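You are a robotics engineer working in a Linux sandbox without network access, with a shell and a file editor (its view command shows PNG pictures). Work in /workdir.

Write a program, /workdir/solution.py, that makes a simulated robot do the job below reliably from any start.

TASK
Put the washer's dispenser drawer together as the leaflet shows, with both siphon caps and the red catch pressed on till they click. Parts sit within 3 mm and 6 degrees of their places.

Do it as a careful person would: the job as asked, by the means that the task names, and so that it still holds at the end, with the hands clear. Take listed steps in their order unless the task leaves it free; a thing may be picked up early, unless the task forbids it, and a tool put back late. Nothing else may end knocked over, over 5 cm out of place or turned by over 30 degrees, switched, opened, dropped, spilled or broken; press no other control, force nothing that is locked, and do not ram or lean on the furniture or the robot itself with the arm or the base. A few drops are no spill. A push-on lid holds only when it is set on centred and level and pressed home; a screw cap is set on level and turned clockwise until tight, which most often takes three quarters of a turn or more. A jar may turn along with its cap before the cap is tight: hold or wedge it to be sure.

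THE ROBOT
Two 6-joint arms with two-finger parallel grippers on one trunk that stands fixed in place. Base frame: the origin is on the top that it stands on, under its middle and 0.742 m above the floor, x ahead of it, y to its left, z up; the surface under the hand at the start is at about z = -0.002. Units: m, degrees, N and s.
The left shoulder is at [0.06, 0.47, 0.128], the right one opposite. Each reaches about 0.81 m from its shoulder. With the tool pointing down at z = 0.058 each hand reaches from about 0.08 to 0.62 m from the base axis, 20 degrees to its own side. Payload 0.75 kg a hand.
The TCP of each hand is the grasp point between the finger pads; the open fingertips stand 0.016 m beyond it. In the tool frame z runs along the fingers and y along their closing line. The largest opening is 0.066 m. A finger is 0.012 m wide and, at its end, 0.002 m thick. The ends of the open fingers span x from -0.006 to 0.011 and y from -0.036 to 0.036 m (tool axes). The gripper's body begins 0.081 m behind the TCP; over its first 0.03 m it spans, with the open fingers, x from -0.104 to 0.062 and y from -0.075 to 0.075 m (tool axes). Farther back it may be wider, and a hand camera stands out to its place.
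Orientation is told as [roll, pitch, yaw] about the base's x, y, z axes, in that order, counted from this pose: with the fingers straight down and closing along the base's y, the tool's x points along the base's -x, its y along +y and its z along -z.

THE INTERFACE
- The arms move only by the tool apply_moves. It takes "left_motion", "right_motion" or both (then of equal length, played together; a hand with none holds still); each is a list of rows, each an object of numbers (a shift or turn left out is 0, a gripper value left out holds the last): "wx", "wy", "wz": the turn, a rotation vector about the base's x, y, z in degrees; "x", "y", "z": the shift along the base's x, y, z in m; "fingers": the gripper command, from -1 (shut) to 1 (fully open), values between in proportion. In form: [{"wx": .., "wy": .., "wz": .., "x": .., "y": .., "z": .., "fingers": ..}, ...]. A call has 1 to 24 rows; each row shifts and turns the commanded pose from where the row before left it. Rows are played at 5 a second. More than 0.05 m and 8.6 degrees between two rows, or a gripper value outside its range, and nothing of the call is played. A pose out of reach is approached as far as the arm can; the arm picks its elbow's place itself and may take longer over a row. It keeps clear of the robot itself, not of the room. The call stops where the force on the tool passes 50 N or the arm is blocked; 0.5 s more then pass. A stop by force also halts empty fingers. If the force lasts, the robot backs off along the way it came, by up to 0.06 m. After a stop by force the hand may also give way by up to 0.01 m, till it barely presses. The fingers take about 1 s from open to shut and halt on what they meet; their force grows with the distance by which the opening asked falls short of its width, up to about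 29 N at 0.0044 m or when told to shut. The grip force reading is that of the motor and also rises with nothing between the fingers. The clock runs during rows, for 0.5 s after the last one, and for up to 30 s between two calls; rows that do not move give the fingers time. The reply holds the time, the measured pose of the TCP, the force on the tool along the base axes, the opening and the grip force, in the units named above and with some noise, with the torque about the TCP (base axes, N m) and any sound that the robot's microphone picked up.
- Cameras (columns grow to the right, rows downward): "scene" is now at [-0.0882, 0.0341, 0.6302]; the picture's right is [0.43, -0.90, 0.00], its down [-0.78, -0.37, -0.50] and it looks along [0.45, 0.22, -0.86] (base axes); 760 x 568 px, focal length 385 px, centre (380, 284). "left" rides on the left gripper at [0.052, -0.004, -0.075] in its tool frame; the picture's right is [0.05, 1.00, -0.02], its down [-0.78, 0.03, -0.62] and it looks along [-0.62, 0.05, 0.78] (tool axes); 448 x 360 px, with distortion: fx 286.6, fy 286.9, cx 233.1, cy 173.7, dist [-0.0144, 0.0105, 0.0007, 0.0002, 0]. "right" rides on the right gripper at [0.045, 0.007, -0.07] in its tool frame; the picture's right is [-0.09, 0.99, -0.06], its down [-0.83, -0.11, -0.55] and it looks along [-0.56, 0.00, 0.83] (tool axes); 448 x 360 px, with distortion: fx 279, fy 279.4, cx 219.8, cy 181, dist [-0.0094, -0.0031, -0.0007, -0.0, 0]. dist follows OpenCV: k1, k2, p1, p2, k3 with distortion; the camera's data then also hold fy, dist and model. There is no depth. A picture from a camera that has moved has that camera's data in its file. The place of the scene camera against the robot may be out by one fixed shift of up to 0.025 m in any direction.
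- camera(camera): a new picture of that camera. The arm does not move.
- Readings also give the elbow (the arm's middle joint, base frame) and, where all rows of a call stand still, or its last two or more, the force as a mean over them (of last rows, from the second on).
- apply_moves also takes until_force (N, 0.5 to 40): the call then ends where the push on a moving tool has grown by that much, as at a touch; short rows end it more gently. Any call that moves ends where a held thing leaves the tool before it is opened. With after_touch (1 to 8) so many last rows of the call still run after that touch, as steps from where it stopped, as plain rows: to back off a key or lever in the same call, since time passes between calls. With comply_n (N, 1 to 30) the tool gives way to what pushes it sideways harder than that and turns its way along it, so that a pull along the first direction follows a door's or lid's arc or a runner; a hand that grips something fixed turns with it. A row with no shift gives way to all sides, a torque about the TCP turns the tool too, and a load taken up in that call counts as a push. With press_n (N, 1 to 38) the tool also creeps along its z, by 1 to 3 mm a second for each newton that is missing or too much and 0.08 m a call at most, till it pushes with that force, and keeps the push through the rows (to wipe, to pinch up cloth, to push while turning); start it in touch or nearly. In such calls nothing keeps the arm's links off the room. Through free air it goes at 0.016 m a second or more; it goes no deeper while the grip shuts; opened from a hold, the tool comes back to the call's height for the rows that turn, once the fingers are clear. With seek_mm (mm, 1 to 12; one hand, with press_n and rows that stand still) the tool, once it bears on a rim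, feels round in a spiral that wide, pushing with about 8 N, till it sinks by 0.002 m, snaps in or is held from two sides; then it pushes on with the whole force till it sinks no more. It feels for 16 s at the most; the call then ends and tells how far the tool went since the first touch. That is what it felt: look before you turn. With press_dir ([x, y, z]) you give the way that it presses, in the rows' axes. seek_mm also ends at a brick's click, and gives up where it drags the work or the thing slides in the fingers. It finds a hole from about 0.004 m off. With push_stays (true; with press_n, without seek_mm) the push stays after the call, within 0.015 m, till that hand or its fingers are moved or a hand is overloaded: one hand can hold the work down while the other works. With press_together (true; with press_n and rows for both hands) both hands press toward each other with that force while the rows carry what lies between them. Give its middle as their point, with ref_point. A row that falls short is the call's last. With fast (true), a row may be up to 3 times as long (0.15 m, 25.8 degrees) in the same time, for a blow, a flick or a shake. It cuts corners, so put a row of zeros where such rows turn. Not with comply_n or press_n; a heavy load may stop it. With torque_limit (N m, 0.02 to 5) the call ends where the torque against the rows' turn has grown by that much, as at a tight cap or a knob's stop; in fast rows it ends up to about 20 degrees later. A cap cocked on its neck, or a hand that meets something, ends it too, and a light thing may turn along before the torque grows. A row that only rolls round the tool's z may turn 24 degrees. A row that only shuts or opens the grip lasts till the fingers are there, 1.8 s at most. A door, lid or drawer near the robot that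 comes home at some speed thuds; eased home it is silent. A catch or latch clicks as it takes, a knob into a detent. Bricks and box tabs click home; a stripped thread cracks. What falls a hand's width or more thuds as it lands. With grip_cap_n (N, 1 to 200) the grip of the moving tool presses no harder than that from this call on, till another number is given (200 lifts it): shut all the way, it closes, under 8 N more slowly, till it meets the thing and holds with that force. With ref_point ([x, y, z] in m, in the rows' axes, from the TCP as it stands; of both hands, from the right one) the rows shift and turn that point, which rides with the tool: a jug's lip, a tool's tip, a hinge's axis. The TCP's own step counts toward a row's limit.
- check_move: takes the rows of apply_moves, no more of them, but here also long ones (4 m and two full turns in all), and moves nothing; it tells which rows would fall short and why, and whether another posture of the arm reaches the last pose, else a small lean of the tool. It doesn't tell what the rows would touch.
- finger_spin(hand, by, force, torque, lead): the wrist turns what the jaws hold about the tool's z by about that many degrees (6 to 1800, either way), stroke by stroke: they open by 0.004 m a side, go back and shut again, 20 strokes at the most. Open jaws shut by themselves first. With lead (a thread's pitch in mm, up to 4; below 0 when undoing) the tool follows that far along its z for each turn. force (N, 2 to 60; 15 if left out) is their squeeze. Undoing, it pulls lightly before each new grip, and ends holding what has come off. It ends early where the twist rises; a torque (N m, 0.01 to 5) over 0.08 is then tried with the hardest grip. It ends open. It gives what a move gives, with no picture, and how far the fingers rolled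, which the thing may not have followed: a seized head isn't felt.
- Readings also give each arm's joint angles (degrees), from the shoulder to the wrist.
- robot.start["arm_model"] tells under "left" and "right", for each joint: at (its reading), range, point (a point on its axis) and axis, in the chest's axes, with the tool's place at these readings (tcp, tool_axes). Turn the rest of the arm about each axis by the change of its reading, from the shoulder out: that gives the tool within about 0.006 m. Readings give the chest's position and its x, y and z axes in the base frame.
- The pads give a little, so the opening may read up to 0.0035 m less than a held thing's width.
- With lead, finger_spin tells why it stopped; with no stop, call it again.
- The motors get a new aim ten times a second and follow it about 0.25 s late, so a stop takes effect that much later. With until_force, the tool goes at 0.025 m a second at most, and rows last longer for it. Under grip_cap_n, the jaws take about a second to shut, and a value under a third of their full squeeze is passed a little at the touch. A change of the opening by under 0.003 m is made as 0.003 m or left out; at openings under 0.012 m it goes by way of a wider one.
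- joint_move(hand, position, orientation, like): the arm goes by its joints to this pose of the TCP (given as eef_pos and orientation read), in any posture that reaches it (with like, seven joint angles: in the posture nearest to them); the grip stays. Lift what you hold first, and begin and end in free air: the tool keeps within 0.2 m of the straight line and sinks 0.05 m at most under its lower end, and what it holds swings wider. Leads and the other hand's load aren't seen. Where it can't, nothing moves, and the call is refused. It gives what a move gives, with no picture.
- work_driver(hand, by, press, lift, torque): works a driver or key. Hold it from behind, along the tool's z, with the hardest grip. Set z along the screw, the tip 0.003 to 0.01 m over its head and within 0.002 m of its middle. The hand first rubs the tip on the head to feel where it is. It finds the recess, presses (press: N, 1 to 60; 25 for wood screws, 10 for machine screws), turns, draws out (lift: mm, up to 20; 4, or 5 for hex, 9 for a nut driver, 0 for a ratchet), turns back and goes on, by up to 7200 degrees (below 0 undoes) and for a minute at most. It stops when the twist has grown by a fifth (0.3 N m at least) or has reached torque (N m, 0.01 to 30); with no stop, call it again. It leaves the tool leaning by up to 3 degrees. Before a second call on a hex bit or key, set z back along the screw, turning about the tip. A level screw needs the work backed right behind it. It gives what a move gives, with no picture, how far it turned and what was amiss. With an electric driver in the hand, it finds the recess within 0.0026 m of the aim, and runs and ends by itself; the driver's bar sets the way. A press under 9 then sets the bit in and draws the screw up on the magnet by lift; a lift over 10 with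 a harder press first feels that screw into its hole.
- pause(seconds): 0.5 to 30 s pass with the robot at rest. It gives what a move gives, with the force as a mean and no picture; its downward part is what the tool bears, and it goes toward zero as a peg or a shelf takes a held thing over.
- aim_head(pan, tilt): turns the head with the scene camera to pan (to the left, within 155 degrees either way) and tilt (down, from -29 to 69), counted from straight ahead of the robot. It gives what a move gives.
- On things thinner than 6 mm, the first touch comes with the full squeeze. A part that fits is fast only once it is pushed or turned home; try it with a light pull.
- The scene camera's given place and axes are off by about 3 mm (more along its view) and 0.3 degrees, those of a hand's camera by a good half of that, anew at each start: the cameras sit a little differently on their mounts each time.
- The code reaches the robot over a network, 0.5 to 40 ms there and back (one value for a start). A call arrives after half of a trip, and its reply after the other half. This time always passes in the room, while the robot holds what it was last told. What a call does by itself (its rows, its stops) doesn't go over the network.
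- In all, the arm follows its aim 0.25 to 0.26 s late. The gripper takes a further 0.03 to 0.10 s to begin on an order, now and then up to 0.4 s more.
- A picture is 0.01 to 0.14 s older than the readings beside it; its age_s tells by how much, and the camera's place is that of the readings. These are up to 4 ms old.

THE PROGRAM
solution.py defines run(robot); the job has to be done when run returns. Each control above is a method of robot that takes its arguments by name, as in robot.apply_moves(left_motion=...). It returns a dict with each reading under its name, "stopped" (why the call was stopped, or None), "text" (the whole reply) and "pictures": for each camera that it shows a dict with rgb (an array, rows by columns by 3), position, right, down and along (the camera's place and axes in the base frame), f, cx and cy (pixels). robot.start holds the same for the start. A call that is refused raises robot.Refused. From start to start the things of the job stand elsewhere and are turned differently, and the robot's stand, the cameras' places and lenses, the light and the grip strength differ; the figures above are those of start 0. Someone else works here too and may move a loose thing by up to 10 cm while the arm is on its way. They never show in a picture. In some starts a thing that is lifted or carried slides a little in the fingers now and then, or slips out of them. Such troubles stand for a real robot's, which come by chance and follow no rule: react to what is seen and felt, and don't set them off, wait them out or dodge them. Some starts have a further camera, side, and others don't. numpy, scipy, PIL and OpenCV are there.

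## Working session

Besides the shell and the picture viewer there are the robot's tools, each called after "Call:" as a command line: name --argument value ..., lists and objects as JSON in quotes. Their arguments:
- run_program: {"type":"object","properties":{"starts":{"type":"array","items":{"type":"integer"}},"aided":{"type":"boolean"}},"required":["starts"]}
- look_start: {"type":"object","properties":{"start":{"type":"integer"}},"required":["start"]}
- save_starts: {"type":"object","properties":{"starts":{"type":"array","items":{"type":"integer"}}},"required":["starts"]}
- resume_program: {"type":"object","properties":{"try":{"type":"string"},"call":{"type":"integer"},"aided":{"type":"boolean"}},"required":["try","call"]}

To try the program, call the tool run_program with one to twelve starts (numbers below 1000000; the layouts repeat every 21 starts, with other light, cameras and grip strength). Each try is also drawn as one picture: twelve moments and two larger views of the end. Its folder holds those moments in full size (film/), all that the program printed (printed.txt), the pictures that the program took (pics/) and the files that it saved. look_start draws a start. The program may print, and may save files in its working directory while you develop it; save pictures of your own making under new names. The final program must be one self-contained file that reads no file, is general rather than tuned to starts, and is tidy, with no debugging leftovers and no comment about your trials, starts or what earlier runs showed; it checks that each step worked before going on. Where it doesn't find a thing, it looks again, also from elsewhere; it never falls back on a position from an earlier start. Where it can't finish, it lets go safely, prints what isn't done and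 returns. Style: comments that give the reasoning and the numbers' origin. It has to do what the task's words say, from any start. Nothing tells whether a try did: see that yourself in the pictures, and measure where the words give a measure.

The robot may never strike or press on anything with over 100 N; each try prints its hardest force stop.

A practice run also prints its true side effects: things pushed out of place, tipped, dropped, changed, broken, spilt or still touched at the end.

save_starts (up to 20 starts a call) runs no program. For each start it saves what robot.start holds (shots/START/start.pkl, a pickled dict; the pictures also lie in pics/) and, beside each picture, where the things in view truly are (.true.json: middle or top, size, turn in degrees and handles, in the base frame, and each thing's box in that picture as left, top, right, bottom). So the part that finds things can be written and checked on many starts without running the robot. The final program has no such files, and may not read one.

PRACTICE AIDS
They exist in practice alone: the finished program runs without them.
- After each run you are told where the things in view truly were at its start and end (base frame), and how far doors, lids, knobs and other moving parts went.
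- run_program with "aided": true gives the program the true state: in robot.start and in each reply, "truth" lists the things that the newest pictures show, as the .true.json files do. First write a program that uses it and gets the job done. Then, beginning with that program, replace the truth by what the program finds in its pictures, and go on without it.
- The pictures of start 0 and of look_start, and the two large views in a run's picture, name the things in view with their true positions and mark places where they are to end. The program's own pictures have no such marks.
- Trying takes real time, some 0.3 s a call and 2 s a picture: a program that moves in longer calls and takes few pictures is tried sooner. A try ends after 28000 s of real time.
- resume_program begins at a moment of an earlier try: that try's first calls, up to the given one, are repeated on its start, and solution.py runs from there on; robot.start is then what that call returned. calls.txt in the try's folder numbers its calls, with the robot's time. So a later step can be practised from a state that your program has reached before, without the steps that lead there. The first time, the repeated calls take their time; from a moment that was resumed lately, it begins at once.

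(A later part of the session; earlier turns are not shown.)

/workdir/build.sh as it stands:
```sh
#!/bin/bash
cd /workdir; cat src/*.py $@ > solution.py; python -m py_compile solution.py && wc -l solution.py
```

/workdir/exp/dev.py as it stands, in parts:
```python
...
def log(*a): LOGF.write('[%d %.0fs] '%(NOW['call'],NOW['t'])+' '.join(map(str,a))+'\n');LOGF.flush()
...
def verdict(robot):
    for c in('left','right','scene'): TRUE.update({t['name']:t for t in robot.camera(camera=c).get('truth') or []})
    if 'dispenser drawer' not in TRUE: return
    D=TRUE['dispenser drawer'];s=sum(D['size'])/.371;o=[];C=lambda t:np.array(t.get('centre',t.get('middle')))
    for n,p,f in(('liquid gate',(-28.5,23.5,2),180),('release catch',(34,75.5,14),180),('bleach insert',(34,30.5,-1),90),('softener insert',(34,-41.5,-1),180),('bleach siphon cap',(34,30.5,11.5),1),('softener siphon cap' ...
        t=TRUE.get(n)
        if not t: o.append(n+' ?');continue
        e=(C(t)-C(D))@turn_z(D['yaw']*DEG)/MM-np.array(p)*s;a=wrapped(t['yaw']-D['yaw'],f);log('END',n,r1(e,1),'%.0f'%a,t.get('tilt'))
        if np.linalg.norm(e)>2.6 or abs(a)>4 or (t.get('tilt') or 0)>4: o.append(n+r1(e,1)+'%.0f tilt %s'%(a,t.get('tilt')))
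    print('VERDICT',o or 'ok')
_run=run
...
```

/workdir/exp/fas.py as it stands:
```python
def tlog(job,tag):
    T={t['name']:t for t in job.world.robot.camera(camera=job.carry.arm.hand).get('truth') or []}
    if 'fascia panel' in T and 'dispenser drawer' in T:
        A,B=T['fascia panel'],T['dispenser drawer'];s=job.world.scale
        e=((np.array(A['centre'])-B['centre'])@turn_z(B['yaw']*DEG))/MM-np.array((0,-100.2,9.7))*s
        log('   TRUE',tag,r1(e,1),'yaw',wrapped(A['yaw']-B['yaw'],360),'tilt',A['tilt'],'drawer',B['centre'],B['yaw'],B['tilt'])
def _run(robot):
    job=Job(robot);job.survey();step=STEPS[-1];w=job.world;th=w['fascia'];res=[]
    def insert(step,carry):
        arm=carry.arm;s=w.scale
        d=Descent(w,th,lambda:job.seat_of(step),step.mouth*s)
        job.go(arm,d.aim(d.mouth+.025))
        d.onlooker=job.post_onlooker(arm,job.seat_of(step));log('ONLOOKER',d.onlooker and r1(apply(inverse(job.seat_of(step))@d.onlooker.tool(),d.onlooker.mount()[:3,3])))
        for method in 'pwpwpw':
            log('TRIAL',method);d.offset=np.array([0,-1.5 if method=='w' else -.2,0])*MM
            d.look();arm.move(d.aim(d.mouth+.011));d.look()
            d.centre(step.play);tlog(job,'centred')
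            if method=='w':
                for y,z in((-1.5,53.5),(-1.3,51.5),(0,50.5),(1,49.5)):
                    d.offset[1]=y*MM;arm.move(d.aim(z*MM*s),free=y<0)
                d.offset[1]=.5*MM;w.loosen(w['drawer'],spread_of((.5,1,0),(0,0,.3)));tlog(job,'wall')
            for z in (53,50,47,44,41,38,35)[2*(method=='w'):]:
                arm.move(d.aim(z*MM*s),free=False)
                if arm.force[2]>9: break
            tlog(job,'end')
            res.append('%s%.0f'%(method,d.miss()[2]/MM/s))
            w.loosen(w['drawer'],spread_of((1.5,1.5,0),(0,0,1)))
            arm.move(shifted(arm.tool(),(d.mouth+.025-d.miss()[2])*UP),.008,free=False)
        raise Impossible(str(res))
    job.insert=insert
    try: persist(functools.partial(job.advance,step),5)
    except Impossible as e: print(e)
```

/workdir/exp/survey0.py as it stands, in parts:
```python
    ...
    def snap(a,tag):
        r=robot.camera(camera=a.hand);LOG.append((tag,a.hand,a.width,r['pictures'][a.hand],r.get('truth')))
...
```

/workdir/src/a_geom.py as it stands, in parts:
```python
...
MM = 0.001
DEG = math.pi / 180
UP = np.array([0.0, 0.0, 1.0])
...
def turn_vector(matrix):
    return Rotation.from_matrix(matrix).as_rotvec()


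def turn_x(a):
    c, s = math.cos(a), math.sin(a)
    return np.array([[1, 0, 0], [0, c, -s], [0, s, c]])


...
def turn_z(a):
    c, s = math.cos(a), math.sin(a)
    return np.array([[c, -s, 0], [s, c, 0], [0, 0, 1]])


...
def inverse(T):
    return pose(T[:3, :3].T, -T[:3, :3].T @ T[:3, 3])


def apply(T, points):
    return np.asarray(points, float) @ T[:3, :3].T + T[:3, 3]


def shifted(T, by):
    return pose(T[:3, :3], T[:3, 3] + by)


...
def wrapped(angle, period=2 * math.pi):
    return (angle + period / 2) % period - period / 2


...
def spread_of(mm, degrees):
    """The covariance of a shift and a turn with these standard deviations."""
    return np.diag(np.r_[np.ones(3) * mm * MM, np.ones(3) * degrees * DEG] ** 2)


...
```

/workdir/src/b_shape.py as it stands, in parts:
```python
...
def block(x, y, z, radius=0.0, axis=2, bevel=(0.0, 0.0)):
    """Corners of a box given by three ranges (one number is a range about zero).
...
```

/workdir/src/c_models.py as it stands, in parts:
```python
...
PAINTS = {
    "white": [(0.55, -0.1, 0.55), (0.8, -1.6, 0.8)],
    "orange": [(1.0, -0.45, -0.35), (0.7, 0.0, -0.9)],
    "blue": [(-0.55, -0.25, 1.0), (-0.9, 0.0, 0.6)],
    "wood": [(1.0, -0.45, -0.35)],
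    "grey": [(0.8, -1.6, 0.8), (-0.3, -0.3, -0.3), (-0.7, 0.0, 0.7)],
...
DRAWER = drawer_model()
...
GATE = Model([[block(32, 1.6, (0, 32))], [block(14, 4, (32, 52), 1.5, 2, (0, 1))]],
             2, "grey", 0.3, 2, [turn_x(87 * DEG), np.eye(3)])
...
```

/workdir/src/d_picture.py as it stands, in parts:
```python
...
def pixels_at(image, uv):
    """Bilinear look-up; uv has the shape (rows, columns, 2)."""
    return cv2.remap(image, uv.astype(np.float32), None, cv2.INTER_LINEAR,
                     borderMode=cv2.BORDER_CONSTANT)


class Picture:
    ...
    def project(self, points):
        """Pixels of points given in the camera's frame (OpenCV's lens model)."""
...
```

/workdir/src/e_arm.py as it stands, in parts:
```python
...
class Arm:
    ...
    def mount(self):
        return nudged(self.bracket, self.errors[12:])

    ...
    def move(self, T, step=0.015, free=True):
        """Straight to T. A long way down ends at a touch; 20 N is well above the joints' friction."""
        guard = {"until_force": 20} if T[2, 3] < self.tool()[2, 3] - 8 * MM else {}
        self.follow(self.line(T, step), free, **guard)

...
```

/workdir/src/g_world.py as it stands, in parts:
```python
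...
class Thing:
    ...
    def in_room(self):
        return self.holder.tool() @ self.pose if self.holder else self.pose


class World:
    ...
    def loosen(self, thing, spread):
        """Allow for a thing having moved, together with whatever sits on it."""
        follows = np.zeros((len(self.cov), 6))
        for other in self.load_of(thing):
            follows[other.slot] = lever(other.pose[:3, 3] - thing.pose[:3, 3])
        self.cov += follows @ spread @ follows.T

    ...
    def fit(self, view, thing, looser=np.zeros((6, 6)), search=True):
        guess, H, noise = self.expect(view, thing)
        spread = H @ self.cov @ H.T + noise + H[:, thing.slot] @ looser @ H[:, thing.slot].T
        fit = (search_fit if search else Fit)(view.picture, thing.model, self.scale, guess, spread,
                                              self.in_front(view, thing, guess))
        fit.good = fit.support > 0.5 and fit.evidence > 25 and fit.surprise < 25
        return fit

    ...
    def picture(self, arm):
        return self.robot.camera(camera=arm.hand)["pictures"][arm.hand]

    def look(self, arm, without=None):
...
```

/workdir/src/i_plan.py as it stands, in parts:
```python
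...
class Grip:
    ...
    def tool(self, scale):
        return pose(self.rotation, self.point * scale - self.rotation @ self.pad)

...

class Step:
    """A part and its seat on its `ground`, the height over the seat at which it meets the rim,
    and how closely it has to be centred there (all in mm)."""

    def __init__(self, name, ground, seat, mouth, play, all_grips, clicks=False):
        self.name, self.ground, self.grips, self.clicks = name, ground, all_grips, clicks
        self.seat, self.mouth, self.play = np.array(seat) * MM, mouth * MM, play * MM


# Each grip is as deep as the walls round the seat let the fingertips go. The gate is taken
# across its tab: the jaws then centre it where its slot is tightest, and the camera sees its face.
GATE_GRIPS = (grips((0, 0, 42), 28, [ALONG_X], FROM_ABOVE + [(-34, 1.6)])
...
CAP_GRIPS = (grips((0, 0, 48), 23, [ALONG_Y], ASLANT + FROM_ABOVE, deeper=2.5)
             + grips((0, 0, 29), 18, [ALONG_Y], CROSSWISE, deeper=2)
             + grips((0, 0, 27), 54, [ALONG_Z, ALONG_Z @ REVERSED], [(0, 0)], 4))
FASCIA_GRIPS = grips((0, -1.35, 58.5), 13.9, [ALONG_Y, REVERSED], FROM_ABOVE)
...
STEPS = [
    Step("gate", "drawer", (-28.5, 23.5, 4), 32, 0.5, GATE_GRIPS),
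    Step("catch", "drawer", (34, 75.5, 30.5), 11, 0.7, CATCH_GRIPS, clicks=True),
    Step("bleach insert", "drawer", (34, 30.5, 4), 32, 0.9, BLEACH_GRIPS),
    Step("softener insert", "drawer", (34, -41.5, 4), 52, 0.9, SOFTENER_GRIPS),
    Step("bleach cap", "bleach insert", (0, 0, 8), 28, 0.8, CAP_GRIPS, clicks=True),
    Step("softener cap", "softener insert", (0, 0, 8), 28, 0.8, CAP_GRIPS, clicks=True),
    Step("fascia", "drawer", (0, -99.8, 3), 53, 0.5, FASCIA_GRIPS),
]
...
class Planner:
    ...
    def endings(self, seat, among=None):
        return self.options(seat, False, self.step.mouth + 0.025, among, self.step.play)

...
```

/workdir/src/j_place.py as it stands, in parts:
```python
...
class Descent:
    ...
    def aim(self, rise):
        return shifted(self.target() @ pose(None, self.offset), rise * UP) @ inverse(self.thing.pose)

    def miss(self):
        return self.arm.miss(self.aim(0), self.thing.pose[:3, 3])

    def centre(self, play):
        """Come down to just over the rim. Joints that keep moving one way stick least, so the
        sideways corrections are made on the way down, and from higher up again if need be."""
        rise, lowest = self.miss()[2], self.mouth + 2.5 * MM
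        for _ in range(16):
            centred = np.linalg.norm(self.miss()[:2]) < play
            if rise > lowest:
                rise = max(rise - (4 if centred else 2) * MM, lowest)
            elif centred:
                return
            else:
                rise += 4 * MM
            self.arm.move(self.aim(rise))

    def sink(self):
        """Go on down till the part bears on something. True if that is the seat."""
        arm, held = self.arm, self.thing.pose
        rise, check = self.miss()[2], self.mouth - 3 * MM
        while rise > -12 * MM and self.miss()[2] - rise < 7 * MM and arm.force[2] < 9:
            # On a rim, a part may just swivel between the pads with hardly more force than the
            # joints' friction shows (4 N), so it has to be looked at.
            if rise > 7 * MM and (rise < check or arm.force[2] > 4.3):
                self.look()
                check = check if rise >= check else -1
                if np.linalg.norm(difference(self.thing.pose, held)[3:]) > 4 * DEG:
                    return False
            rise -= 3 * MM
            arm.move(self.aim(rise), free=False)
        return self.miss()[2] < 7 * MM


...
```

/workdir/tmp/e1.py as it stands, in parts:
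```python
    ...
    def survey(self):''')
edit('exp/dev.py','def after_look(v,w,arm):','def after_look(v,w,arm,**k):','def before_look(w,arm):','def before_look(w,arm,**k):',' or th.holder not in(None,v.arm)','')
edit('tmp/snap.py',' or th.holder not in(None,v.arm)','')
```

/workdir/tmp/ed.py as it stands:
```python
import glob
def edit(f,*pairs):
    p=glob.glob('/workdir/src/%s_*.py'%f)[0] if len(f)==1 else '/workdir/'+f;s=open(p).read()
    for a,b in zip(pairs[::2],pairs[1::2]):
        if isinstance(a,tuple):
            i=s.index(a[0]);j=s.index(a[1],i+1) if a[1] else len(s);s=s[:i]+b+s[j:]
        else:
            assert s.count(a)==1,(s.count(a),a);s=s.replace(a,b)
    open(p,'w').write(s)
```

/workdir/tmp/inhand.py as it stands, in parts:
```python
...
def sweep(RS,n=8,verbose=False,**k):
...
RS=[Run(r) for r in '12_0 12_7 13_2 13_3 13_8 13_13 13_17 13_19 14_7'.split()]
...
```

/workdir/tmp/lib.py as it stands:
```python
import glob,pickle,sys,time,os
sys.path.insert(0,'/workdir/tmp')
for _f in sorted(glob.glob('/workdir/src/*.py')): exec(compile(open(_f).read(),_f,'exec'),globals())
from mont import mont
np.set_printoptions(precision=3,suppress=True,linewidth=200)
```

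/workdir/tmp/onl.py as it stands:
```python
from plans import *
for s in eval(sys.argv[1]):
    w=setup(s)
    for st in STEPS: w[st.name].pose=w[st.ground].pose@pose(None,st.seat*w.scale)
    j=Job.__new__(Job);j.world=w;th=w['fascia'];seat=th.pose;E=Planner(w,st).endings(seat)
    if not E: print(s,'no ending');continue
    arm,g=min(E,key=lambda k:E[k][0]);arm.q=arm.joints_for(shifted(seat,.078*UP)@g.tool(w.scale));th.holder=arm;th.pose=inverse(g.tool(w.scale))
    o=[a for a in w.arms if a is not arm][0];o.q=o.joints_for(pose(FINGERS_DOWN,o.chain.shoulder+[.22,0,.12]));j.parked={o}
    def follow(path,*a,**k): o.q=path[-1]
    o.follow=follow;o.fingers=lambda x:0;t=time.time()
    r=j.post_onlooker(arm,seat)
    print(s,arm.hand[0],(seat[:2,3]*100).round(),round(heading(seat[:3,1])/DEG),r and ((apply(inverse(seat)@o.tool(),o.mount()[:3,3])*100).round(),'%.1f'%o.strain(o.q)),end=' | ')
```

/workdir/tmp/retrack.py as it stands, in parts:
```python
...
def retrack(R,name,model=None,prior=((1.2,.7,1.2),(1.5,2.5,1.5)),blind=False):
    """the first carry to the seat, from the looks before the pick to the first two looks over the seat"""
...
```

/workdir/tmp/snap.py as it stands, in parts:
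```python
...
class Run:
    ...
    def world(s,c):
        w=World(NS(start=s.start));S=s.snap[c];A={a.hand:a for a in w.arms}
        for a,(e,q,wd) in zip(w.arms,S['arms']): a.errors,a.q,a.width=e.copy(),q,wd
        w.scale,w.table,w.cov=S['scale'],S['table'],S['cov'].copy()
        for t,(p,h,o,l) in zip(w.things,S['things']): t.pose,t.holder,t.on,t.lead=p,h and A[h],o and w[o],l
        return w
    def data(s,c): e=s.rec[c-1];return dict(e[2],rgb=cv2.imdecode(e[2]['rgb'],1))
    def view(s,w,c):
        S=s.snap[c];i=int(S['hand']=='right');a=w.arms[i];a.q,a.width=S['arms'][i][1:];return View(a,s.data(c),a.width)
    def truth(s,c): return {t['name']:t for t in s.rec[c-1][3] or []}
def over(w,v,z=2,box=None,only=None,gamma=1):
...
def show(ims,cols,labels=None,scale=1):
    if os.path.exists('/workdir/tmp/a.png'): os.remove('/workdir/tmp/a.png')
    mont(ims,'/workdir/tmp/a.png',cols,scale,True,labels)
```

View /workdir/tmp/a.png

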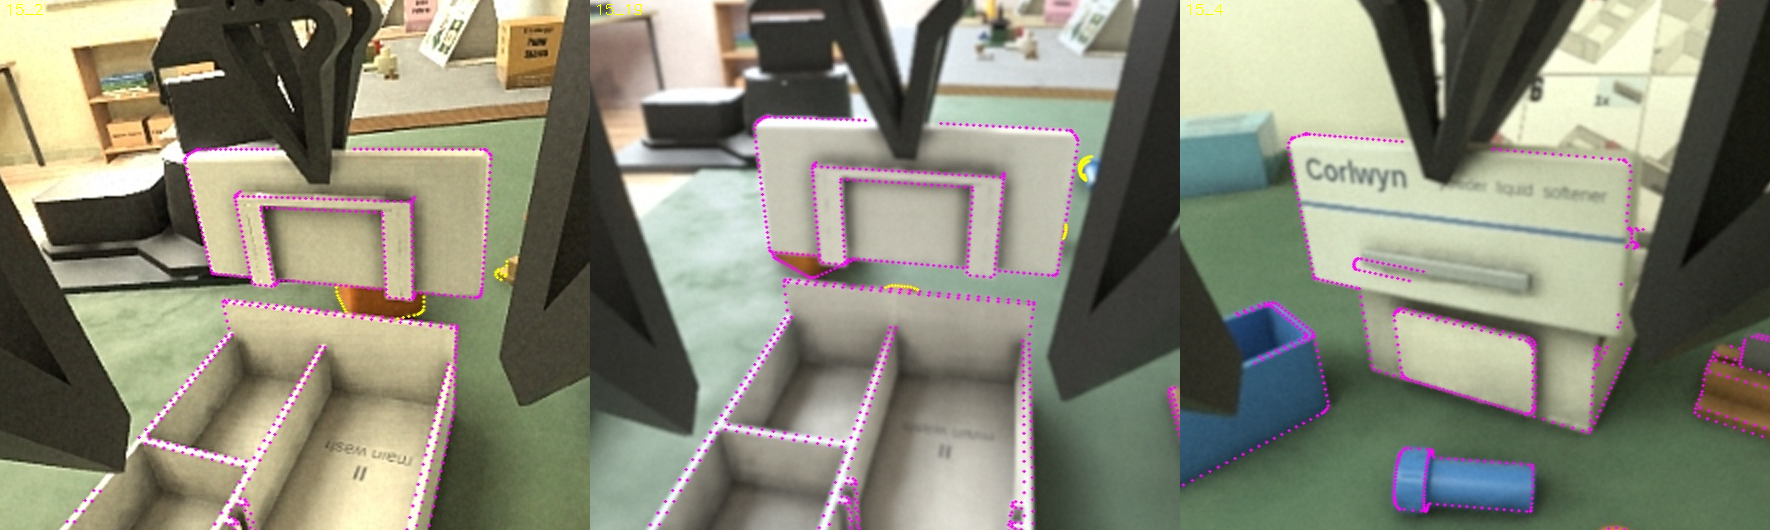

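```bash
cd /workdir/tmp && cat > t1.py <<'E'
from snap import *
ims=[];L=[]
for r,c in (('15_2',57),('15_19',162),('15_4',76)):
    R=Run(r);w=R.world(c);w.picture=lambda a:R.data(c);v=w.look(w.arms[1])
    for only in (['x'],['fascia']): ims.append(over(w,v,4,'fascia',only));L.append(r)
show(ims,2,L,.9)
E
python t1.py
```

```text
(no output)
```

View /workdir/tmp/a.png

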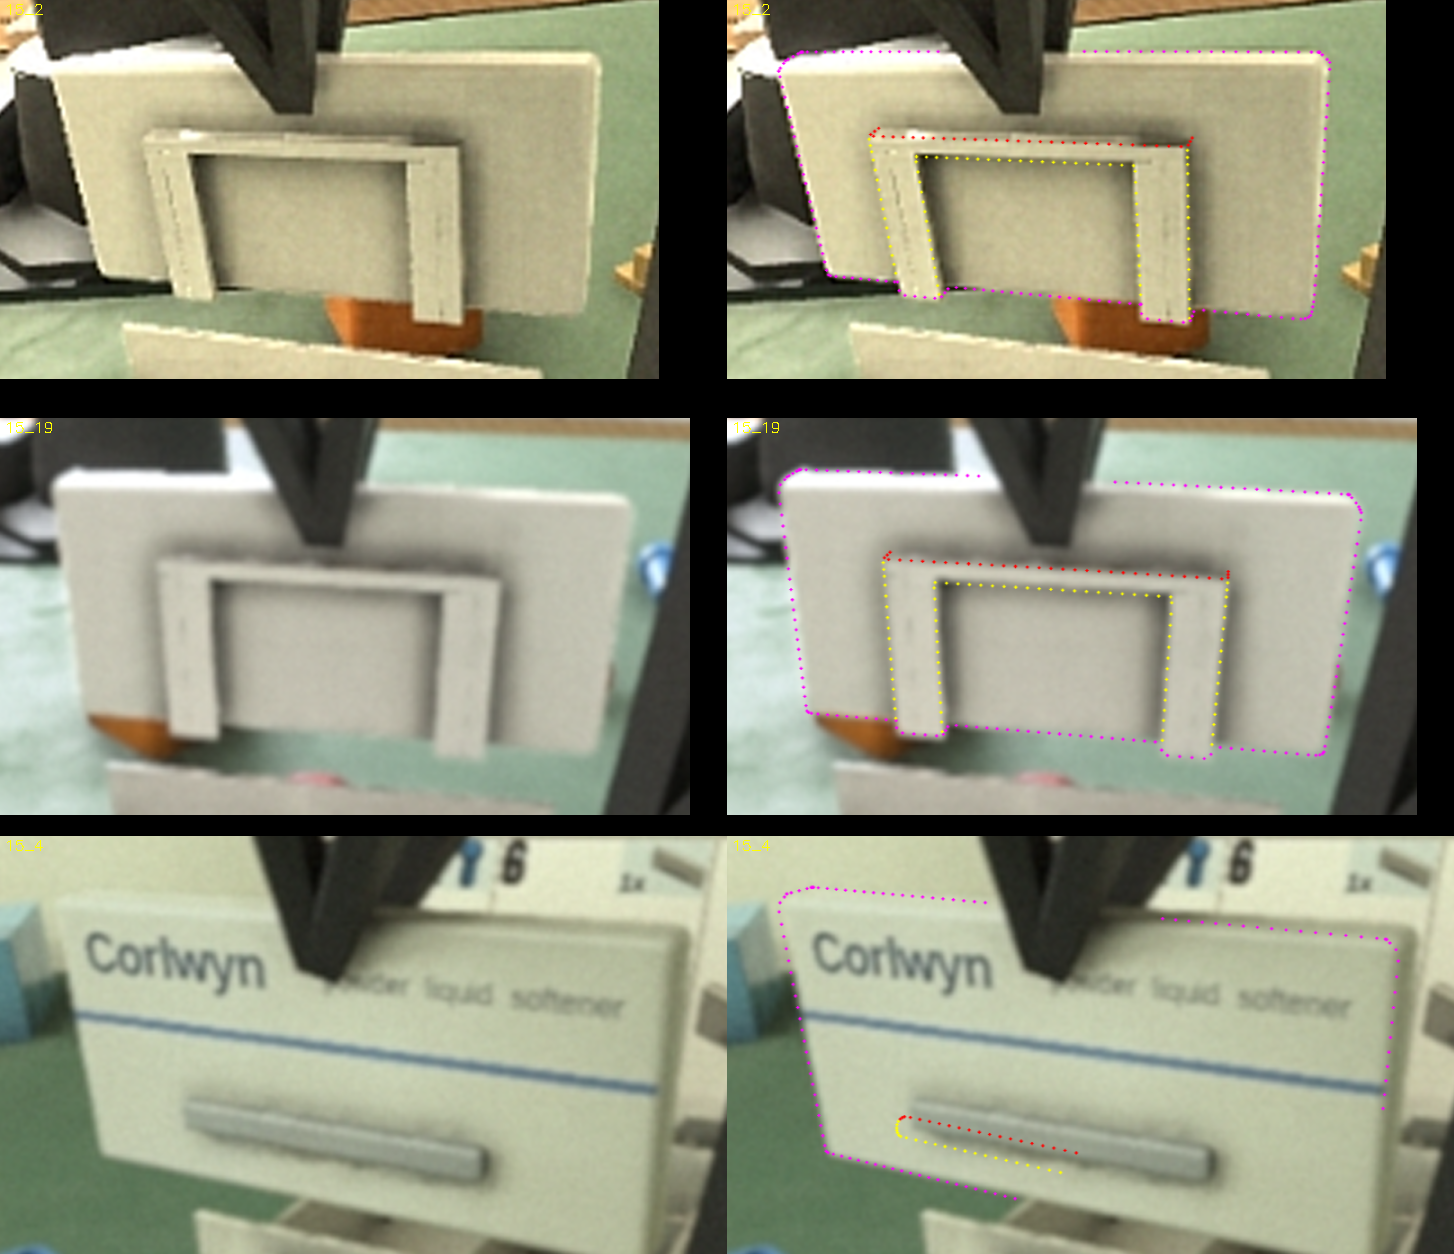

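```bash
cd /workdir/tmp && export OMP_NUM_THREADS=1 OPENBLAS_NUM_THREADS=1; cat > t1.py <<'E'
from snap import *
C=[]
for r in '12_0 12_7 13_2 13_3 13_8 13_13 13_17 13_19 15_4 15_2 15_19 14_13'.split():
    R=Run(r)
    for c in sorted(k for k in R.snap if k!='chk'):
        S=R.snap[c]
        if S['things'][1][0] is None or S['things'][1][1]: continue
        w=R.world(c);a=w.arms[int(S['hand']=='right')];G=inverse(a.tool()@a.mount())@w['fascia'].pose;e=inverse(G)[:3,3];m=apply(G,[0,0,.03])
        if e[1]<-.07 and np.linalg.norm(e)<.3 and np.linalg.norm(m[:2]/m[2])<.2: C.append((e[1]/np.linalg.norm(e),r,c,e))
C.sort(key=lambda x:x[0]);ims=[];L=[]
for _,r,c,e in C[:6]:
    R=Run(r);w=R.world(c);v=R.view(w,c);f=w.fit(v,w['fascia']);print(r,c,(e*1e3).round(),'%.2f'%f.support)
    X,Z=np.meshgrid(np.arange(-82,82,.25),np.arange(76,-8,-.25));P=np.dstack([X,X*0-8.4,Z])*MM*w.scale
    im=pixels_at(v.picture.rgb[...,::-1].copy(),v.picture.project(apply(f.pose,P)))
    for x in(-75,-40,0,40,75):
        for z in(0,10,15,20,25,69): cv2.circle(im,(int((x+82)*4),int((76-z)*4)),1,(0,0,255),-1)
    ims.append(im);L.append(r)
show(ims,2,L)
E
python t1.py
```

```text
13_2 677 [ -26. -208.  -31.] 0.83
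13_2 667 [  59. -211.    1.] 0.87
13_2 657 [ -62. -213.    1.] 0.88
13_2 680 [  40. -185.  -79.] 0.84
13_2 675 [ -40. -182.  -80.] 0.80
13_2 682 [-119. -183.   15.] 0.91
```

View /workdir/tmp/a.png

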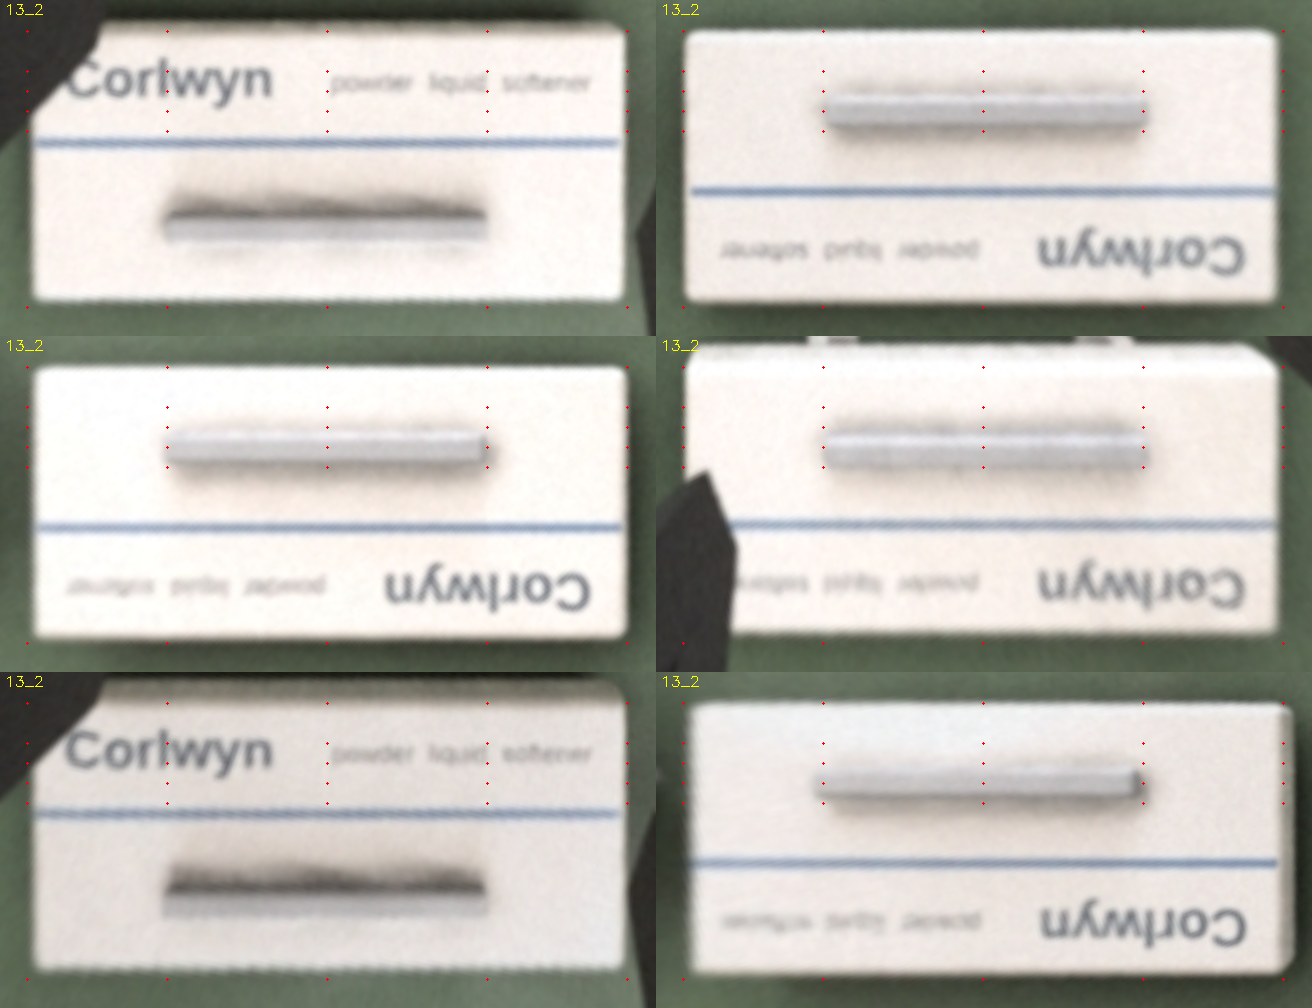

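```bash
cd /workdir/tmp && export OMP_NUM_THREADS=1 OPENBLAS_NUM_THREADS=1; python - <<'E'
from ed import edit
edit('c','block(75, (-8.4, 5.6), (0, 68.3), 3, 2, (0, 2.5))','block(75, (-8.4, 5.6), (0, 69), 3, 2, (1, 2))','block(41, (-13.6, -8.4), (12.3, 17.2), 2.2, 0)','block(40, (-13.4, -8.4), (16, 24), 1.5, 0)')
E
cat > t1.py <<'E'
from inhand import *
np.set_printoptions(linewidth=200,suppress=True)
E=np.array([retrack(R,'fascia') for R in RS[:8]]);print('x',E[:,0].round(1),'z',E[:,2].round(1),'piv',E[:,6].round(1),'sup %.3f'%E[:,5].mean())
sweep(RS,7,False)
E
python t1.py
cat > onl2.py <<'E'
from snap import *
def rerun(r,n=4,verbose=True):
    R=Run(r);c0=next(int(l[1:].split()[0]) for l in open(R.d+'/log.txt') if 'ONLOOKER' in l);C=[c for c in sorted(x for x in R.snap if x!='chk') if c>c0 and R.snap[c]['things'][1][1]][:n]
    w=R.world(C[0]);th=w['fascia'];o=[]
    for c in C:
        S=R.snap[c]
        for a,x in zip(w.arms,S['arms']): a.q,a.width=x[1:]
        a=w.arms[int(S['hand']=='right')];w.picture=lambda arm:R.data(c);v=w.look(a,th if a is th.holder else None)
        if a is th.holder: continue
        T=R.truth(c);A,B=T['fascia panel'],T['dispenser drawer'];E=inverse(w['drawer'].pose)@th.in_room();e=apply(E,np.array([0,-.3,34.5])*MM*w.scale)/MM
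        t=((np.array(A['centre'])-B['centre'])@turn_z(B['yaw']*DEG)+DRAWER.shape.middle*w.scale)/MM
        o.append('%s rot%s true yaw %d tilt %d sup %.2f %.2f'%((e-t).round(1),(turn_vector(E[:3,:3])/DEG).round(1),wrapped(A['yaw']-B['yaw'],360),A['tilt'],*[v.fits[x].support if x in v.fits else 0 for x in(th,w['drawer'])]))
    if verbose: print(r,o[-1],'scale %.3f %.3f'%(w.scale,sum(B['size'])/.371))
    return w,v
if __name__=='__main__':
    for r in sys.argv[1:]: rerun(r)
E
python onl2.py 15_2 15_19 15_4
```

```text
x [ 0.4 -0.4  2.6  1.5  0.3  1.   0.8  0. ] z [ 0.5  1.3 -0.4  0.8  0.4  1.6  0.3  0.6] piv [ 6.4 -0.2 -0.1 -0.2  0.3  3.1 -0.9 -0.3] sup 0.872
x -2.48+-4.14 z -1.40+-3.50 pitch mean -0.48  |p|-true -0.04+-1.32 sup 0.880
15_2 [-0.5  0.2  0.4] rot[-0.5 -0.3  0.5] true yaw 0 tilt 0 sup 0.74 0.88 scale 1.002 1.000
15_19 [0.3 1.3 1. ] rot[-0.2 -0.2  0.4] true yaw 0 tilt 1 sup 0.68 0.76 scale 0.972 0.968
15_4 [-2.2  0.7 -1.5] rot[-0.5  0.5 -0. ] true yaw 1 tilt 1 sup 0.73 0.71 scale 0.976 0.978
```

```bash
cd /workdir && grep -E "TRIAL|TRUE" runs/015_start2/log.txt | sed 's/drawer.*//; s/^[^]]*] *//' | tr '\n' ' '; cd tmp; python - <<'E'
from ed import edit
edit('g','blends = thing.holder and other','blends = thing.holder is view.arm and other')
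edit('d','model.lit, 0.15))','model.lit, model.faint))')
edit('c','''"""`lit` is how much the edges of top faces count; `fold` is the symmetry about z."""''','''"""`lit` is how much the edges of top faces count against the outline, `faint` how much all
    other edges do; `fold` is the symmetry about z."""''','two_ended=False):','two_ended=False, faint=0.15):',
'self.colour, self.paints, self.lit = colour, np.float32(PAINTS[colour]), lit','self.colour, self.paints, self.lit, self.faint = colour, np.float32(PAINTS[colour]), lit, faint',
'turn_x(95 * DEG)])','turn_x(95 * DEG)], faint=0.5)')
edit('k','cost + 25 * distance - 8 * min(abs(way @ seat[:3, 1]), 0.65)','cost + 25 * distance + 8 * abs(way @ seat[:3, 0]) - 2 * way @ seat[:3, 1]')
E
python onl2.py 15_2 15_19 15_4; python onl.py "range(21)" | sed 's/array//g; s/  */ /g'
```

```text
TRIAL p TRUE centred (-0.2 -0.5 53.3) yaw -1.0 tilt 0  TRUE end (0.1 -1.5 47.3) yaw -1.0 tilt 1  TRIAL w TRUE centred (0.1 -1.5 54.3) yaw -1.0 tilt 0  TRUE wall (-0.5 0.4 49.3) yaw -1.0 tilt 1  15_2 [-0.4  0.3  0.5] rot[-0.4 -0.3  0.4] true yaw 0 tilt 0 sup 0.72 0.88 scale 1.002 1.000
15_19 [0.2 1.3 1.1] rot[-0.1 -0.2  0.4] true yaw 0 tilt 1 sup 0.67 0.76 scale 0.971 0.968
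15_4 [-2.8  3.  -2.5] rot[3.  0.2 1.9] true yaw 1 tilt 1 sup 0.66 0.70 scale 0.976 0.978
0 l [19. 13.] 115 (([ -6., -18., 21.]), '0.0') | 1 l [35. 6.] 154 (([-14., 18., 21.]), '0.0') | 2 l [17. 24.] -106 (([-1., 24., 19.]), '0.0') | 3 l [-2. 16.] -9 (([10., 20., 22.]), '0.0') | 4 l [31. 18.] 6 (([ 11., -19., 18.]), '0.0') | 5 l [45. 29.] -96 (([ 3., 30., 22.]), '1.0') | 6 l [20. 13.] -41 (([ 1., 24., 19.]), '0.7') | 7 l [ 9. 18.] -10 (([16., 16., 21.]), '0.0') | 8 no ending
9 l [15. 8.] 61 (([ 7., -24., 23.]), '0.0') | 10 r [50. -2.] 165 (([ 0., 24., 19.]), '0.0') | 11 l [24. 18.] -86 (([ 0., 24., 20.]), '0.0') | 12 l [28. 21.] -5 (([27., 8., 22.]), '0.0') | 13 l [11. 22.] -74 (([ 2., 24., 19.]), '0.0') | 14 l [36. 31.] -84 (([ 0., 36., 24.]), '1.1') | 15 no ending
16 l [19. 19.] -95 (([ 1., 24., 20.]), '0.0') | 17 l [37. 16.] -173 (([-5., 24., 19.]), '1.4') | 18 l [40. 12.] 78 (([ 0., -19., 21.]), '0.0') | 19 l [21. 3.] -97 (([-4., 24., 19.]), '0.0') | 20 l [33. 13.] -163 (([-1., 24., 20.]), '0.4') | 
```

```bash
cd /workdir/tmp; export OMP_NUM_THREADS=1 OPENBLAS_NUM_THREADS=1; python - <<'E'
from ed import edit
edit('j','''            centred = np.linalg.norm(self.miss()[:2]) < play
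''','''            centred = np.linalg.norm((self.miss() - rise * UP) @ self.target()[:3, :3] / play) < 1
''','''    def sink(self):''','''    def sidle(self, way):
        """Shift sideways, up against a wall."""
        for free in (True, False):
            self.offset = self.offset + way / 2
            self.arm.move(self.aim(self.mouth + 2.5 * MM), free=free)

    def sink(self):''')
edit('i',('class Step:','# Each grip is'),'''class Step:
    """A part and its seat on its `ground`, the height over the seat at which it meets the rim, and
    how closely it has to be placed there along each axis (all in mm). A part that `sidles` comes
    down that far beside its seat and feels its way in from there, while the other hand watches."""

    def __init__(self, name, ground, seat, mouth, play, all_grips, clicks=False, sidles=(0, 0, 0)):
        self.name, self.ground, self.grips, self.clicks = name, ground, all_grips, clicks
        self.seat, self.mouth, self.play, self.sidles = (np.array(v) * MM for v in (seat, mouth, play, sidles))


''','32, 0.5, GATE','32, (0.5, 0.7, 9), GATE','11, 0.7,','11, (0.7, 0.7, 9),','32, 0.9,','32, (0.9, 0.9, 9),','52, 0.9,','52, (0.9, 0.9, 9),',
'insert", (0, 0, 8), 28, 0.8, CAP_GRIPS, clicks=True),\n    Step("soft','insert", (0, 0, 8), 28, (0.8, 0.8, 9), CAP_GRIPS, clicks=True),\n    Step("soft','28, 0.8, CAP','28, (0.8, 0.8, 9), CAP',
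'''    Step("fascia", "drawer", (0, -99.8, 3), 53, 0.5, FASCIA_GRIPS),''',
'''    # The fascia's guides drop between a plate and the taller front wall, with 0.6 mm to spare.
    Step("fascia", "drawer", (0, -99.8, 3), 48, (0.5, 1.2, 2), FASCIA_GRIPS, sidles=(0, -2, 0)),''',
'among, self.step.play)','among, self.step.play.min())')
edit('exp/fas.py',("        for method in","        raise Imp"),'''        for method in 'wwwww':
            log('TRIAL',method);d.offset=step.sidles
            d.look();arm.move(d.aim(d.mouth+.011));d.look()
            d.centre(step.play);tlog(job,'centred');d.sidle(-2*step.sidles);tlog(job,'wall')
            for z in (47,44,41,38,35):
                arm.move(d.aim(z*MM*s),free=False)
                if arm.force[2]>9: break
            tlog(job,'end')
            res.append('%s%.0f'%(method,d.miss()[2]/MM/s))
            w.loosen(w['drawer'],spread_of((1.5,1.5,0),(0,0,1)))
            arm.move(shifted(arm.tool(),(d.mouth+.025-d.miss()[2])*UP),.008,free=False)
''',"    job.insert=insert\n","    job.insert=insert;job.sought=set(w.things[2:])\n")
edit('exp/dev.py',"print('VERDICT',o or 'ok')","print('VERDICT',len(o) if len(o)>3 else o or 'ok')")
E
cd ..; ./build.sh exp/dev.py exp/fas.py
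```

```text
2201 solution.py
```

Call:
run_program --starts '[19,4,9,18,12]' --aided true

```text
start 19: the program ran to its end; ended at 244 s after 233 calls; force stops 0; side effects: dd front is still touched; picture: runs/016_start19/film.png
truly, at the start (base frame, m): dispenser drawer middle [0.202, -0.062, 0.021], turned 173.0 degrees; softener insert middle [0.198, 0.267, 0.016], turned -45.0 degrees; bleach insert middle [0.139, 0.158, 0.016], turned 139.0 degrees; liquid gate middle [0.369, -0.036, 0.024], turned -98.0 degrees; fascia panel middle [0.485, -0.02, 0.027], turned 70.0 degrees; softener siphon cap middle [0.39, 0.33, 0.004], turned -96.0 degrees; bleach siphon cap middle [0.307, 0.203, 0.004], turned 134.0 degrees; release catch middle [0.206, 0.078, 0.002], turned 174.0 degrees; slotted block middle [0.369, -0.036, 0.003], turned -99.0 degrees; dispenser drawer leaflet middle [0.66, -0.056, 0.13], turned -99.0 degrees
truly, at the end (base frame, m): dispenser drawer middle [0.202, -0.067, 0.021], turned 172.0 degrees; softener insert middle [0.198, 0.267, 0.016], turned -45.0 degrees; bleach insert middle [0.139, 0.158, 0.016], turned 139.0 degrees; liquid gate middle [0.369, -0.036, 0.024], turned -98.0 degrees; fascia panel middle [0.215, 0.03, 0.101], turned 172.0 degrees; softener siphon cap middle [0.39, 0.33, 0.004], turned -96.0 degrees; bleach siphon cap middle [0.307, 0.203, 0.004], turned 134.0 degrees; release catch middle [0.206, 0.078, 0.002], turned 174.0 degrees; slotted block middle [0.369, -0.036, 0.003], turned -99.0 degrees
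['w35', 'w33', 'w45', 'w36', 'w34']
snaps 0 thuds 0
VERDICT 7

start 4: the program ran to its end; ended at 185 s after 179 calls; force stops 0; side effects: dd front is still touched; picture: runs/016_start4/film.png
truly, at the start (base frame, m): dispenser drawer middle [0.405, 0.186, 0.018], turned -84.0 degrees; softener insert middle [0.247, 0.269, 0.013], turned -105.0 degrees; bleach insert middle [0.219, 0.059, 0.013], turned 81.0 degrees; liquid gate middle [0.388, 0.034, 0.022], turned 89.0 degrees; fascia panel middle [0.172, -0.089, 0.024], turned 25.0 degrees; softener siphon cap middle [0.265, 0.144, 0.001], turned -62.0 degrees; bleach siphon cap middle [0.156, 0.282, 0.001], turned 69.0 degrees; release catch middle [0.04, 0.192, 0.0], turned 72.0 degrees; slotted block middle [0.388, 0.034, 0.0], turned -91.0 degrees; dispenser drawer leaflet middle [0.63, 0.188, 0.123], turned -83.0 degrees; descaler sachets box middle [0.539, 0.696, 0.025], turned -46.0 degrees
truly, at the end (base frame, m): dispenser drawer middle [0.408, 0.186, 0.018], turned -83.0 degrees; softener insert middle [0.247, 0.269, 0.013], turned -105.0 degrees; bleach insert middle [0.219, 0.059, 0.013], turned 81.0 degrees; liquid gate middle [0.388, 0.034, 0.022], turned 89.0 degrees; fascia panel middle [0.31, 0.172, 0.099], turned -82.0 degrees; softener siphon cap middle [0.265, 0.144, 0.001], turned -62.0 degrees; bleach siphon cap middle [0.156, 0.282, 0.001], turned 69.0 degrees; release catch middle [0.04, 0.192, 0.0], turned 72.0 degrees; slotted block middle [0.388, 0.034, 0.0], turned -91.0 degrees; dispenser drawer leaflet middle [0.63, 0.188, 0.123], turned -83.0 degrees
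['w44', 'w44', 'w43', 'w43', 'w46']
snaps 0 thuds 0
VERDICT 7

start 9: the program ran to its end; ended at 197 s after 204 calls; force stops 0; side effects: dd front is still touched; picture: runs/016_start9/film.png
truly, at the start (base frame, m): dispenser drawer middle [0.193, 0.163, 0.02], turned -29.0 degrees; softener insert middle [0.267, 0.457, 0.015], turned -49.0 degrees; bleach insert middle [0.414, 0.322, 0.015], turned 130.0 degrees; liquid gate middle [0.397, 0.002, 0.023], turned 86.0 degrees; fascia panel middle [0.253, -0.058, 0.026], turned 125.0 degrees; softener siphon cap middle [0.15, 0.334, 0.003], turned 82.0 degrees; bleach siphon cap middle [0.404, 0.16, 0.003], turned 159.0 degrees; release catch middle [0.392, 0.234, 0.001], turned 49.0 degrees; dispenser drawer leaflet middle [0.602, 0.319, 0.124], turned -79.0 degrees
truly, at the end (base frame, m): dispenser drawer middle [0.195, 0.167, 0.02], turned -30.0 degrees; softener insert middle [0.267, 0.457, 0.015], turned -49.0 degrees; bleach insert middle [0.414, 0.322, 0.015], turned 130.0 degrees; liquid gate middle [0.397, 0.002, 0.023], turned 86.0 degrees; fascia panel middle [0.147, 0.084, 0.1], turned -30.0 degrees; softener siphon cap middle [0.15, 0.334, 0.003], turned 82.0 degrees; bleach siphon cap middle [0.404, 0.16, 0.003], turned 159.0 degrees; release catch middle [0.392, 0.234, 0.001], turned 49.0 degrees; slotted block middle [0.397, 0.002, 0.002], turned -94.0 degrees
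['w35', 'w46', 'w45', 'w46', 'w34']
snaps 0 thuds 0
VERDICT 7

start 18: the program ran to its end; ended at 197 s after 195 calls; force stops 0; side effects: dd front is still touched; picture: runs/016_start18/film.png
truly, at the start (base frame, m): dispenser drawer middle [0.416, 0.211, 0.024], turned -12.0 degrees; softener insert middle [0.203, 0.023, 0.019], turned 156.0 degrees; bleach insert middle [0.361, 0.359, 0.019], turned -52.0 degrees; liquid gate middle [0.466, 0.048, 0.028], turned 57.0 degrees; fascia panel middle [0.115, 0.007, 0.03], turned -62.0 degrees; softener siphon cap middle [0.269, 0.146, 0.007], turned 80.0 degrees; bleach siphon cap middle [0.245, 0.324, 0.007], turned -11.0 degrees; release catch middle [0.425, -0.124, 0.006], turned -144.0 degrees; slotted block middle [0.466, 0.048, 0.007], turned -123.0 degrees; dispenser drawer leaflet middle [0.658, 0.191, 0.138], turned -91.0 degrees; descaler sachets box middle [0.651, 0.664, 0.083], turned -41.0 degrees
truly, at the end (base frame, m): dispenser drawer middle [0.416, 0.215, 0.024], turned -13.0 degrees; softener insert middle [0.203, 0.023, 0.019], turned 156.0 degrees; bleach insert middle [0.361, 0.359, 0.019], turned -52.0 degrees; liquid gate middle [0.466, 0.048, 0.028], turned 57.0 degrees; fascia panel middle [0.393, 0.124, 0.103], turned -13.0 degrees; softener siphon cap middle [0.269, 0.146, 0.007], turned 80.0 degrees; bleach siphon cap middle [0.245, 0.324, 0.007], turned -11.0 degrees; slotted block middle [0.466, 0.048, 0.007], turned -123.0 degrees; dispenser drawer leaflet middle [0.658, 0.191, 0.138], turned -91.0 degrees
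['w36', 'w35', 'w44', 'w44', 'w35']
snaps 0 thuds 0
VERDICT 7

start 12: the program ran to its end; ended at 209 s after 203 calls; force stops 0; side effects: dd front is still touched; picture: runs/016_start12/film.png
truly, at the start (base frame, m): dispenser drawer middle [0.386, 0.205, 0.021], turned -95.0 degrees; softener insert middle [0.217, -0.085, 0.016], turned 159.0 degrees; bleach insert middle [0.301, 0.382, 0.016], turned 142.0 degrees; liquid gate middle [0.233, 0.16, 0.025], turned 82.0 degrees; fascia panel middle [0.117, 0.015, 0.028], turned -94.0 degrees; softener siphon cap middle [0.304, -0.061, 0.003], turned -63.0 degrees; bleach siphon cap middle [0.335, 0.075, 0.003], turned 86.0 degrees; release catch middle [0.245, 0.283, 0.002], turned -130.0 degrees; slotted block middle [0.233, 0.16, 0.003], turned -98.0 degrees
truly, at the end (base frame, m): dispenser drawer middle [0.389, 0.206, 0.021], turned -96.0 degrees; softener insert middle [0.217, -0.085, 0.016], turned 159.0 degrees; bleach insert middle [0.301, 0.382, 0.016], turned 142.0 degrees; liquid gate middle [0.233, 0.16, 0.025], turned 82.0 degrees; fascia panel middle [0.287, 0.216, 0.106], turned -96.0 degrees; softener siphon cap middle [0.304, -0.061, 0.003], turned -63.0 degrees; bleach siphon cap middle [0.335, 0.075, 0.003], turned 86.0 degrees; release catch middle [0.245, 0.283, 0.002], turned -130.0 degrees; slotted block middle [0.233, 0.16, 0.003], turned -98.0 degrees; dispenser drawer leaflet middle [0.614, 0.121, 0.119], turned -94.0 degrees
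['w44', 'w44', 'w45', 'w44', 'w44']
snaps 0 thuds 0
VERDICT 7
```

```bash
cd /workdir && cat > tmp/trials.py <<'E'
import sys,re
for r in sys.argv[1:]:
    L=open('/workdir/runs/%03d_start%s/log.txt'%(int(r.split('_')[0]),r.split('_')[1])).read().split('\n');print('==',r,end='')
    for a,l in zip(L,L[1:]):
        if 'TRIAL' in l: print('\n',l.split()[0],l.split('TRIAL')[1],end=' ')
        if 'TRUE' in l: print('e'+re.search(r'\(.*?\)',a)[0],'t'+re.search(r'\(.*?\)',l)[0],re.sub(r'.*yaw (-?\d+).0 tilt (\d+).*',r'\1/\2',l),end=' | ')
    print()
E
python tmp/trials.py 16_4 16_9 16_18 16_12 | sed 's/-0\.0/0/g'
```

```text
== 16_4
 [57  w e(-0.1 -1.7 49.4) t(2.5 -3.1 48.5) 0/1 | e(-1.3 1.1 49.3) t(0.8 0.1 48.5) 0/1 | e(0 2.1 42.8) t(1.8 0 42.5) 0/1 | 
 [75  w e(-0.1 -2.0 48.7) t(2.4 -4.1 48.5) 1/1 | e(0.5 1.3 49.4) t(3.8 -0.3 49.5) 0/1 | e(-0.2 1.9 42.5) t(2.8 -0.1 42.5) 1/1 | 
 [92  w e(-0.2 -2.3 49.3) t(3.4 -4.2 49.5) 1/1 | e(-1.4 1.8 49.5) t(1.8 0 49.5) 1/1 | e(0.2 2.2 42.0) t(2.1 -0.3 42.5) 0/2 | 
 [110  w e(0.3 -2.3 49.4) t(2.7 -3.4 49.5) 0/1 | e(-0.7 1.6 48.9) t(1.1 -0.2 49.5) 0/1 | e(-0.1 1.9 42.1) t(2.1 -0.3 42.5) 0/1 | 
 [128  w e(0.0 -2.6 48.7) t(2.6 -4.4 49.5) 0/1 | e(-0.3 1.9 49.2) t(3.2 0.6 49.5) 1/1 | e(0 2.1 44.8) t(3.1 -0.4 45.5) 1/1 | 
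== 16_9
 [54  w e(-0.1 -1.2 49.2) t(-1.2 -1.8 46.6) 0/1 | e(0.0 1.7 49.9) t(-0.9 1.8 47.6) 0/1 | e(0.3 1.8 34.4) t(-1.3 0.5 31.6) 0/1 | 
 [81  w e(0.4 -2.3 48.8) t(-1.2 -1.8 46.6) 0/2 | e(2.1 1.4 49.9) t(0.5 1.4 47.6) 0/2 | e(1.4 1.5 44.6) t(1.0 0.6 42.6) -1/2 | 
 [99  w e(-0.4 -2.2 49.2) t(-1.2 -1.8 47.6) -1/2 | e(1.7 2.7 49.0) t(2.2 1.4 46.6) 0/2 | e(2.5 0.9 43.8) t(1.8 0.1 41.6) 0/1 | 
 [123  w e(0.4 -2.5 49.3) t(1.1 -2.7 47.6) 0/2 | e(1.5 2.4 49.0) t(1.3 0.9 46.6) 0/2 | e(1.4 1.0 44.3) t(0.9 -0.4 42.6) 0/1 | 
 [140  w e(0 -2.0 47.9) t(-0.8 -1.4 45.6) 0/2 | e(0.3 1.9 49.0) t(-0.1 1.3 46.6) 0/2 | e(-0.7 2.6 33.0) t(-0.9 0.8 30.6) 0/2 | 
== 16_18
 [56  w e(0.2 -2.4 48.7) t(-1.8 -2.2 47.8) 0/1 | e(-0.4 0.6 48.5) t(-2.4 0.7 47.8) 0/1 | e(-0.1 1.0 34.2) t(-1.2 -0.1 33.8) -1/0 | 
 [81  w e(0.3 -1.7 47.8) t(0.9 -2.0 47.8) 0/0 | e(-0.6 1.1 48.8) t(-0.7 0.7 48.8) 0/0 | e(-0.2 1.3 32.9) t(-0.7 0.7 32.8) 0/0 | 
 [101  w e(0.4 -1.9 47.3) t(-0.1 -2.3 45.8) 0/0 | e(0.3 0.4 48.0) t(0.5 -0.1 46.8) 0/0 | e(2.4 -0.5 42.0) t(1.4 0.1 40.8) 0/1 | 
 [121  w e(0 -1.6 48.9) t(-0.3 -1.3 47.8) 0/1 | e(0.6 0.4 48.2) t(0.2 0.9 47.8) 0/1 | e(1.0 0.8 42.0) t(0.2 0.9 41.8) 0/0 | 
 [138  w e(-0.1 -1.4 48.0) t(-0.5 -0.3 46.8) 0/1 | e(-0.1 0.6 49.0) t(-0.7 0.7 47.8) 0/0 | e(-0.2 1.6 33.6) t(-0.7 0.7 32.8) 0/0 | 
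== 16_12
 [60  w e(-0.6 -1.8 51.3) t(-1.8 -2.0 52.0) 0/0 | e(0.1 1.7 52.0) t(-1.1 1.1 53.0) 0/0 | e(0.5 2.2 45.1) t(-1.1 1.1 46.0) 0/0 | 
 [81  w e(-0.4 -2.1 51.3) t(-0.7 -2.9 53.0) 0/3 | e(-1.0 2.3 51.7) t(-1.1 1.1 53.0) 0/3 | e(1.0 2.3 45.4) t(-0.1 1.2 47.0) 0/3 | 
 [100  w e(-0.1 -1.7 52.0) t(-1.8 -2.0 53.0) 0/2 | e(-1.0 2.8 52.3) t(-2.1 1.0 53.0) 0/3 | e(1.5 3.0 46.3) t(-0.1 1.2 47.0) 0/2 | 
 [126  w e(0.0 -1.3 52.2) t(-0.8 -1.9 54.0) 0/4 | e(-1.6 2.2 52.1) t(-2.2 2.0 54.0) 0/4 | e(1.4 2.2 45.6) t(0.8 2.3 48.0) 0/3 | 
 [143  w e(0.2 -1.7 51.9) t(-0.8 -1.9 54.0) 0/4 | e(-0.1 1.9 51.6) t(-1.1 1.1 54.0) 0/4 | e(0.7 2.0 45.8) t(1.6 2.2 48.0) 0/4 | 
```

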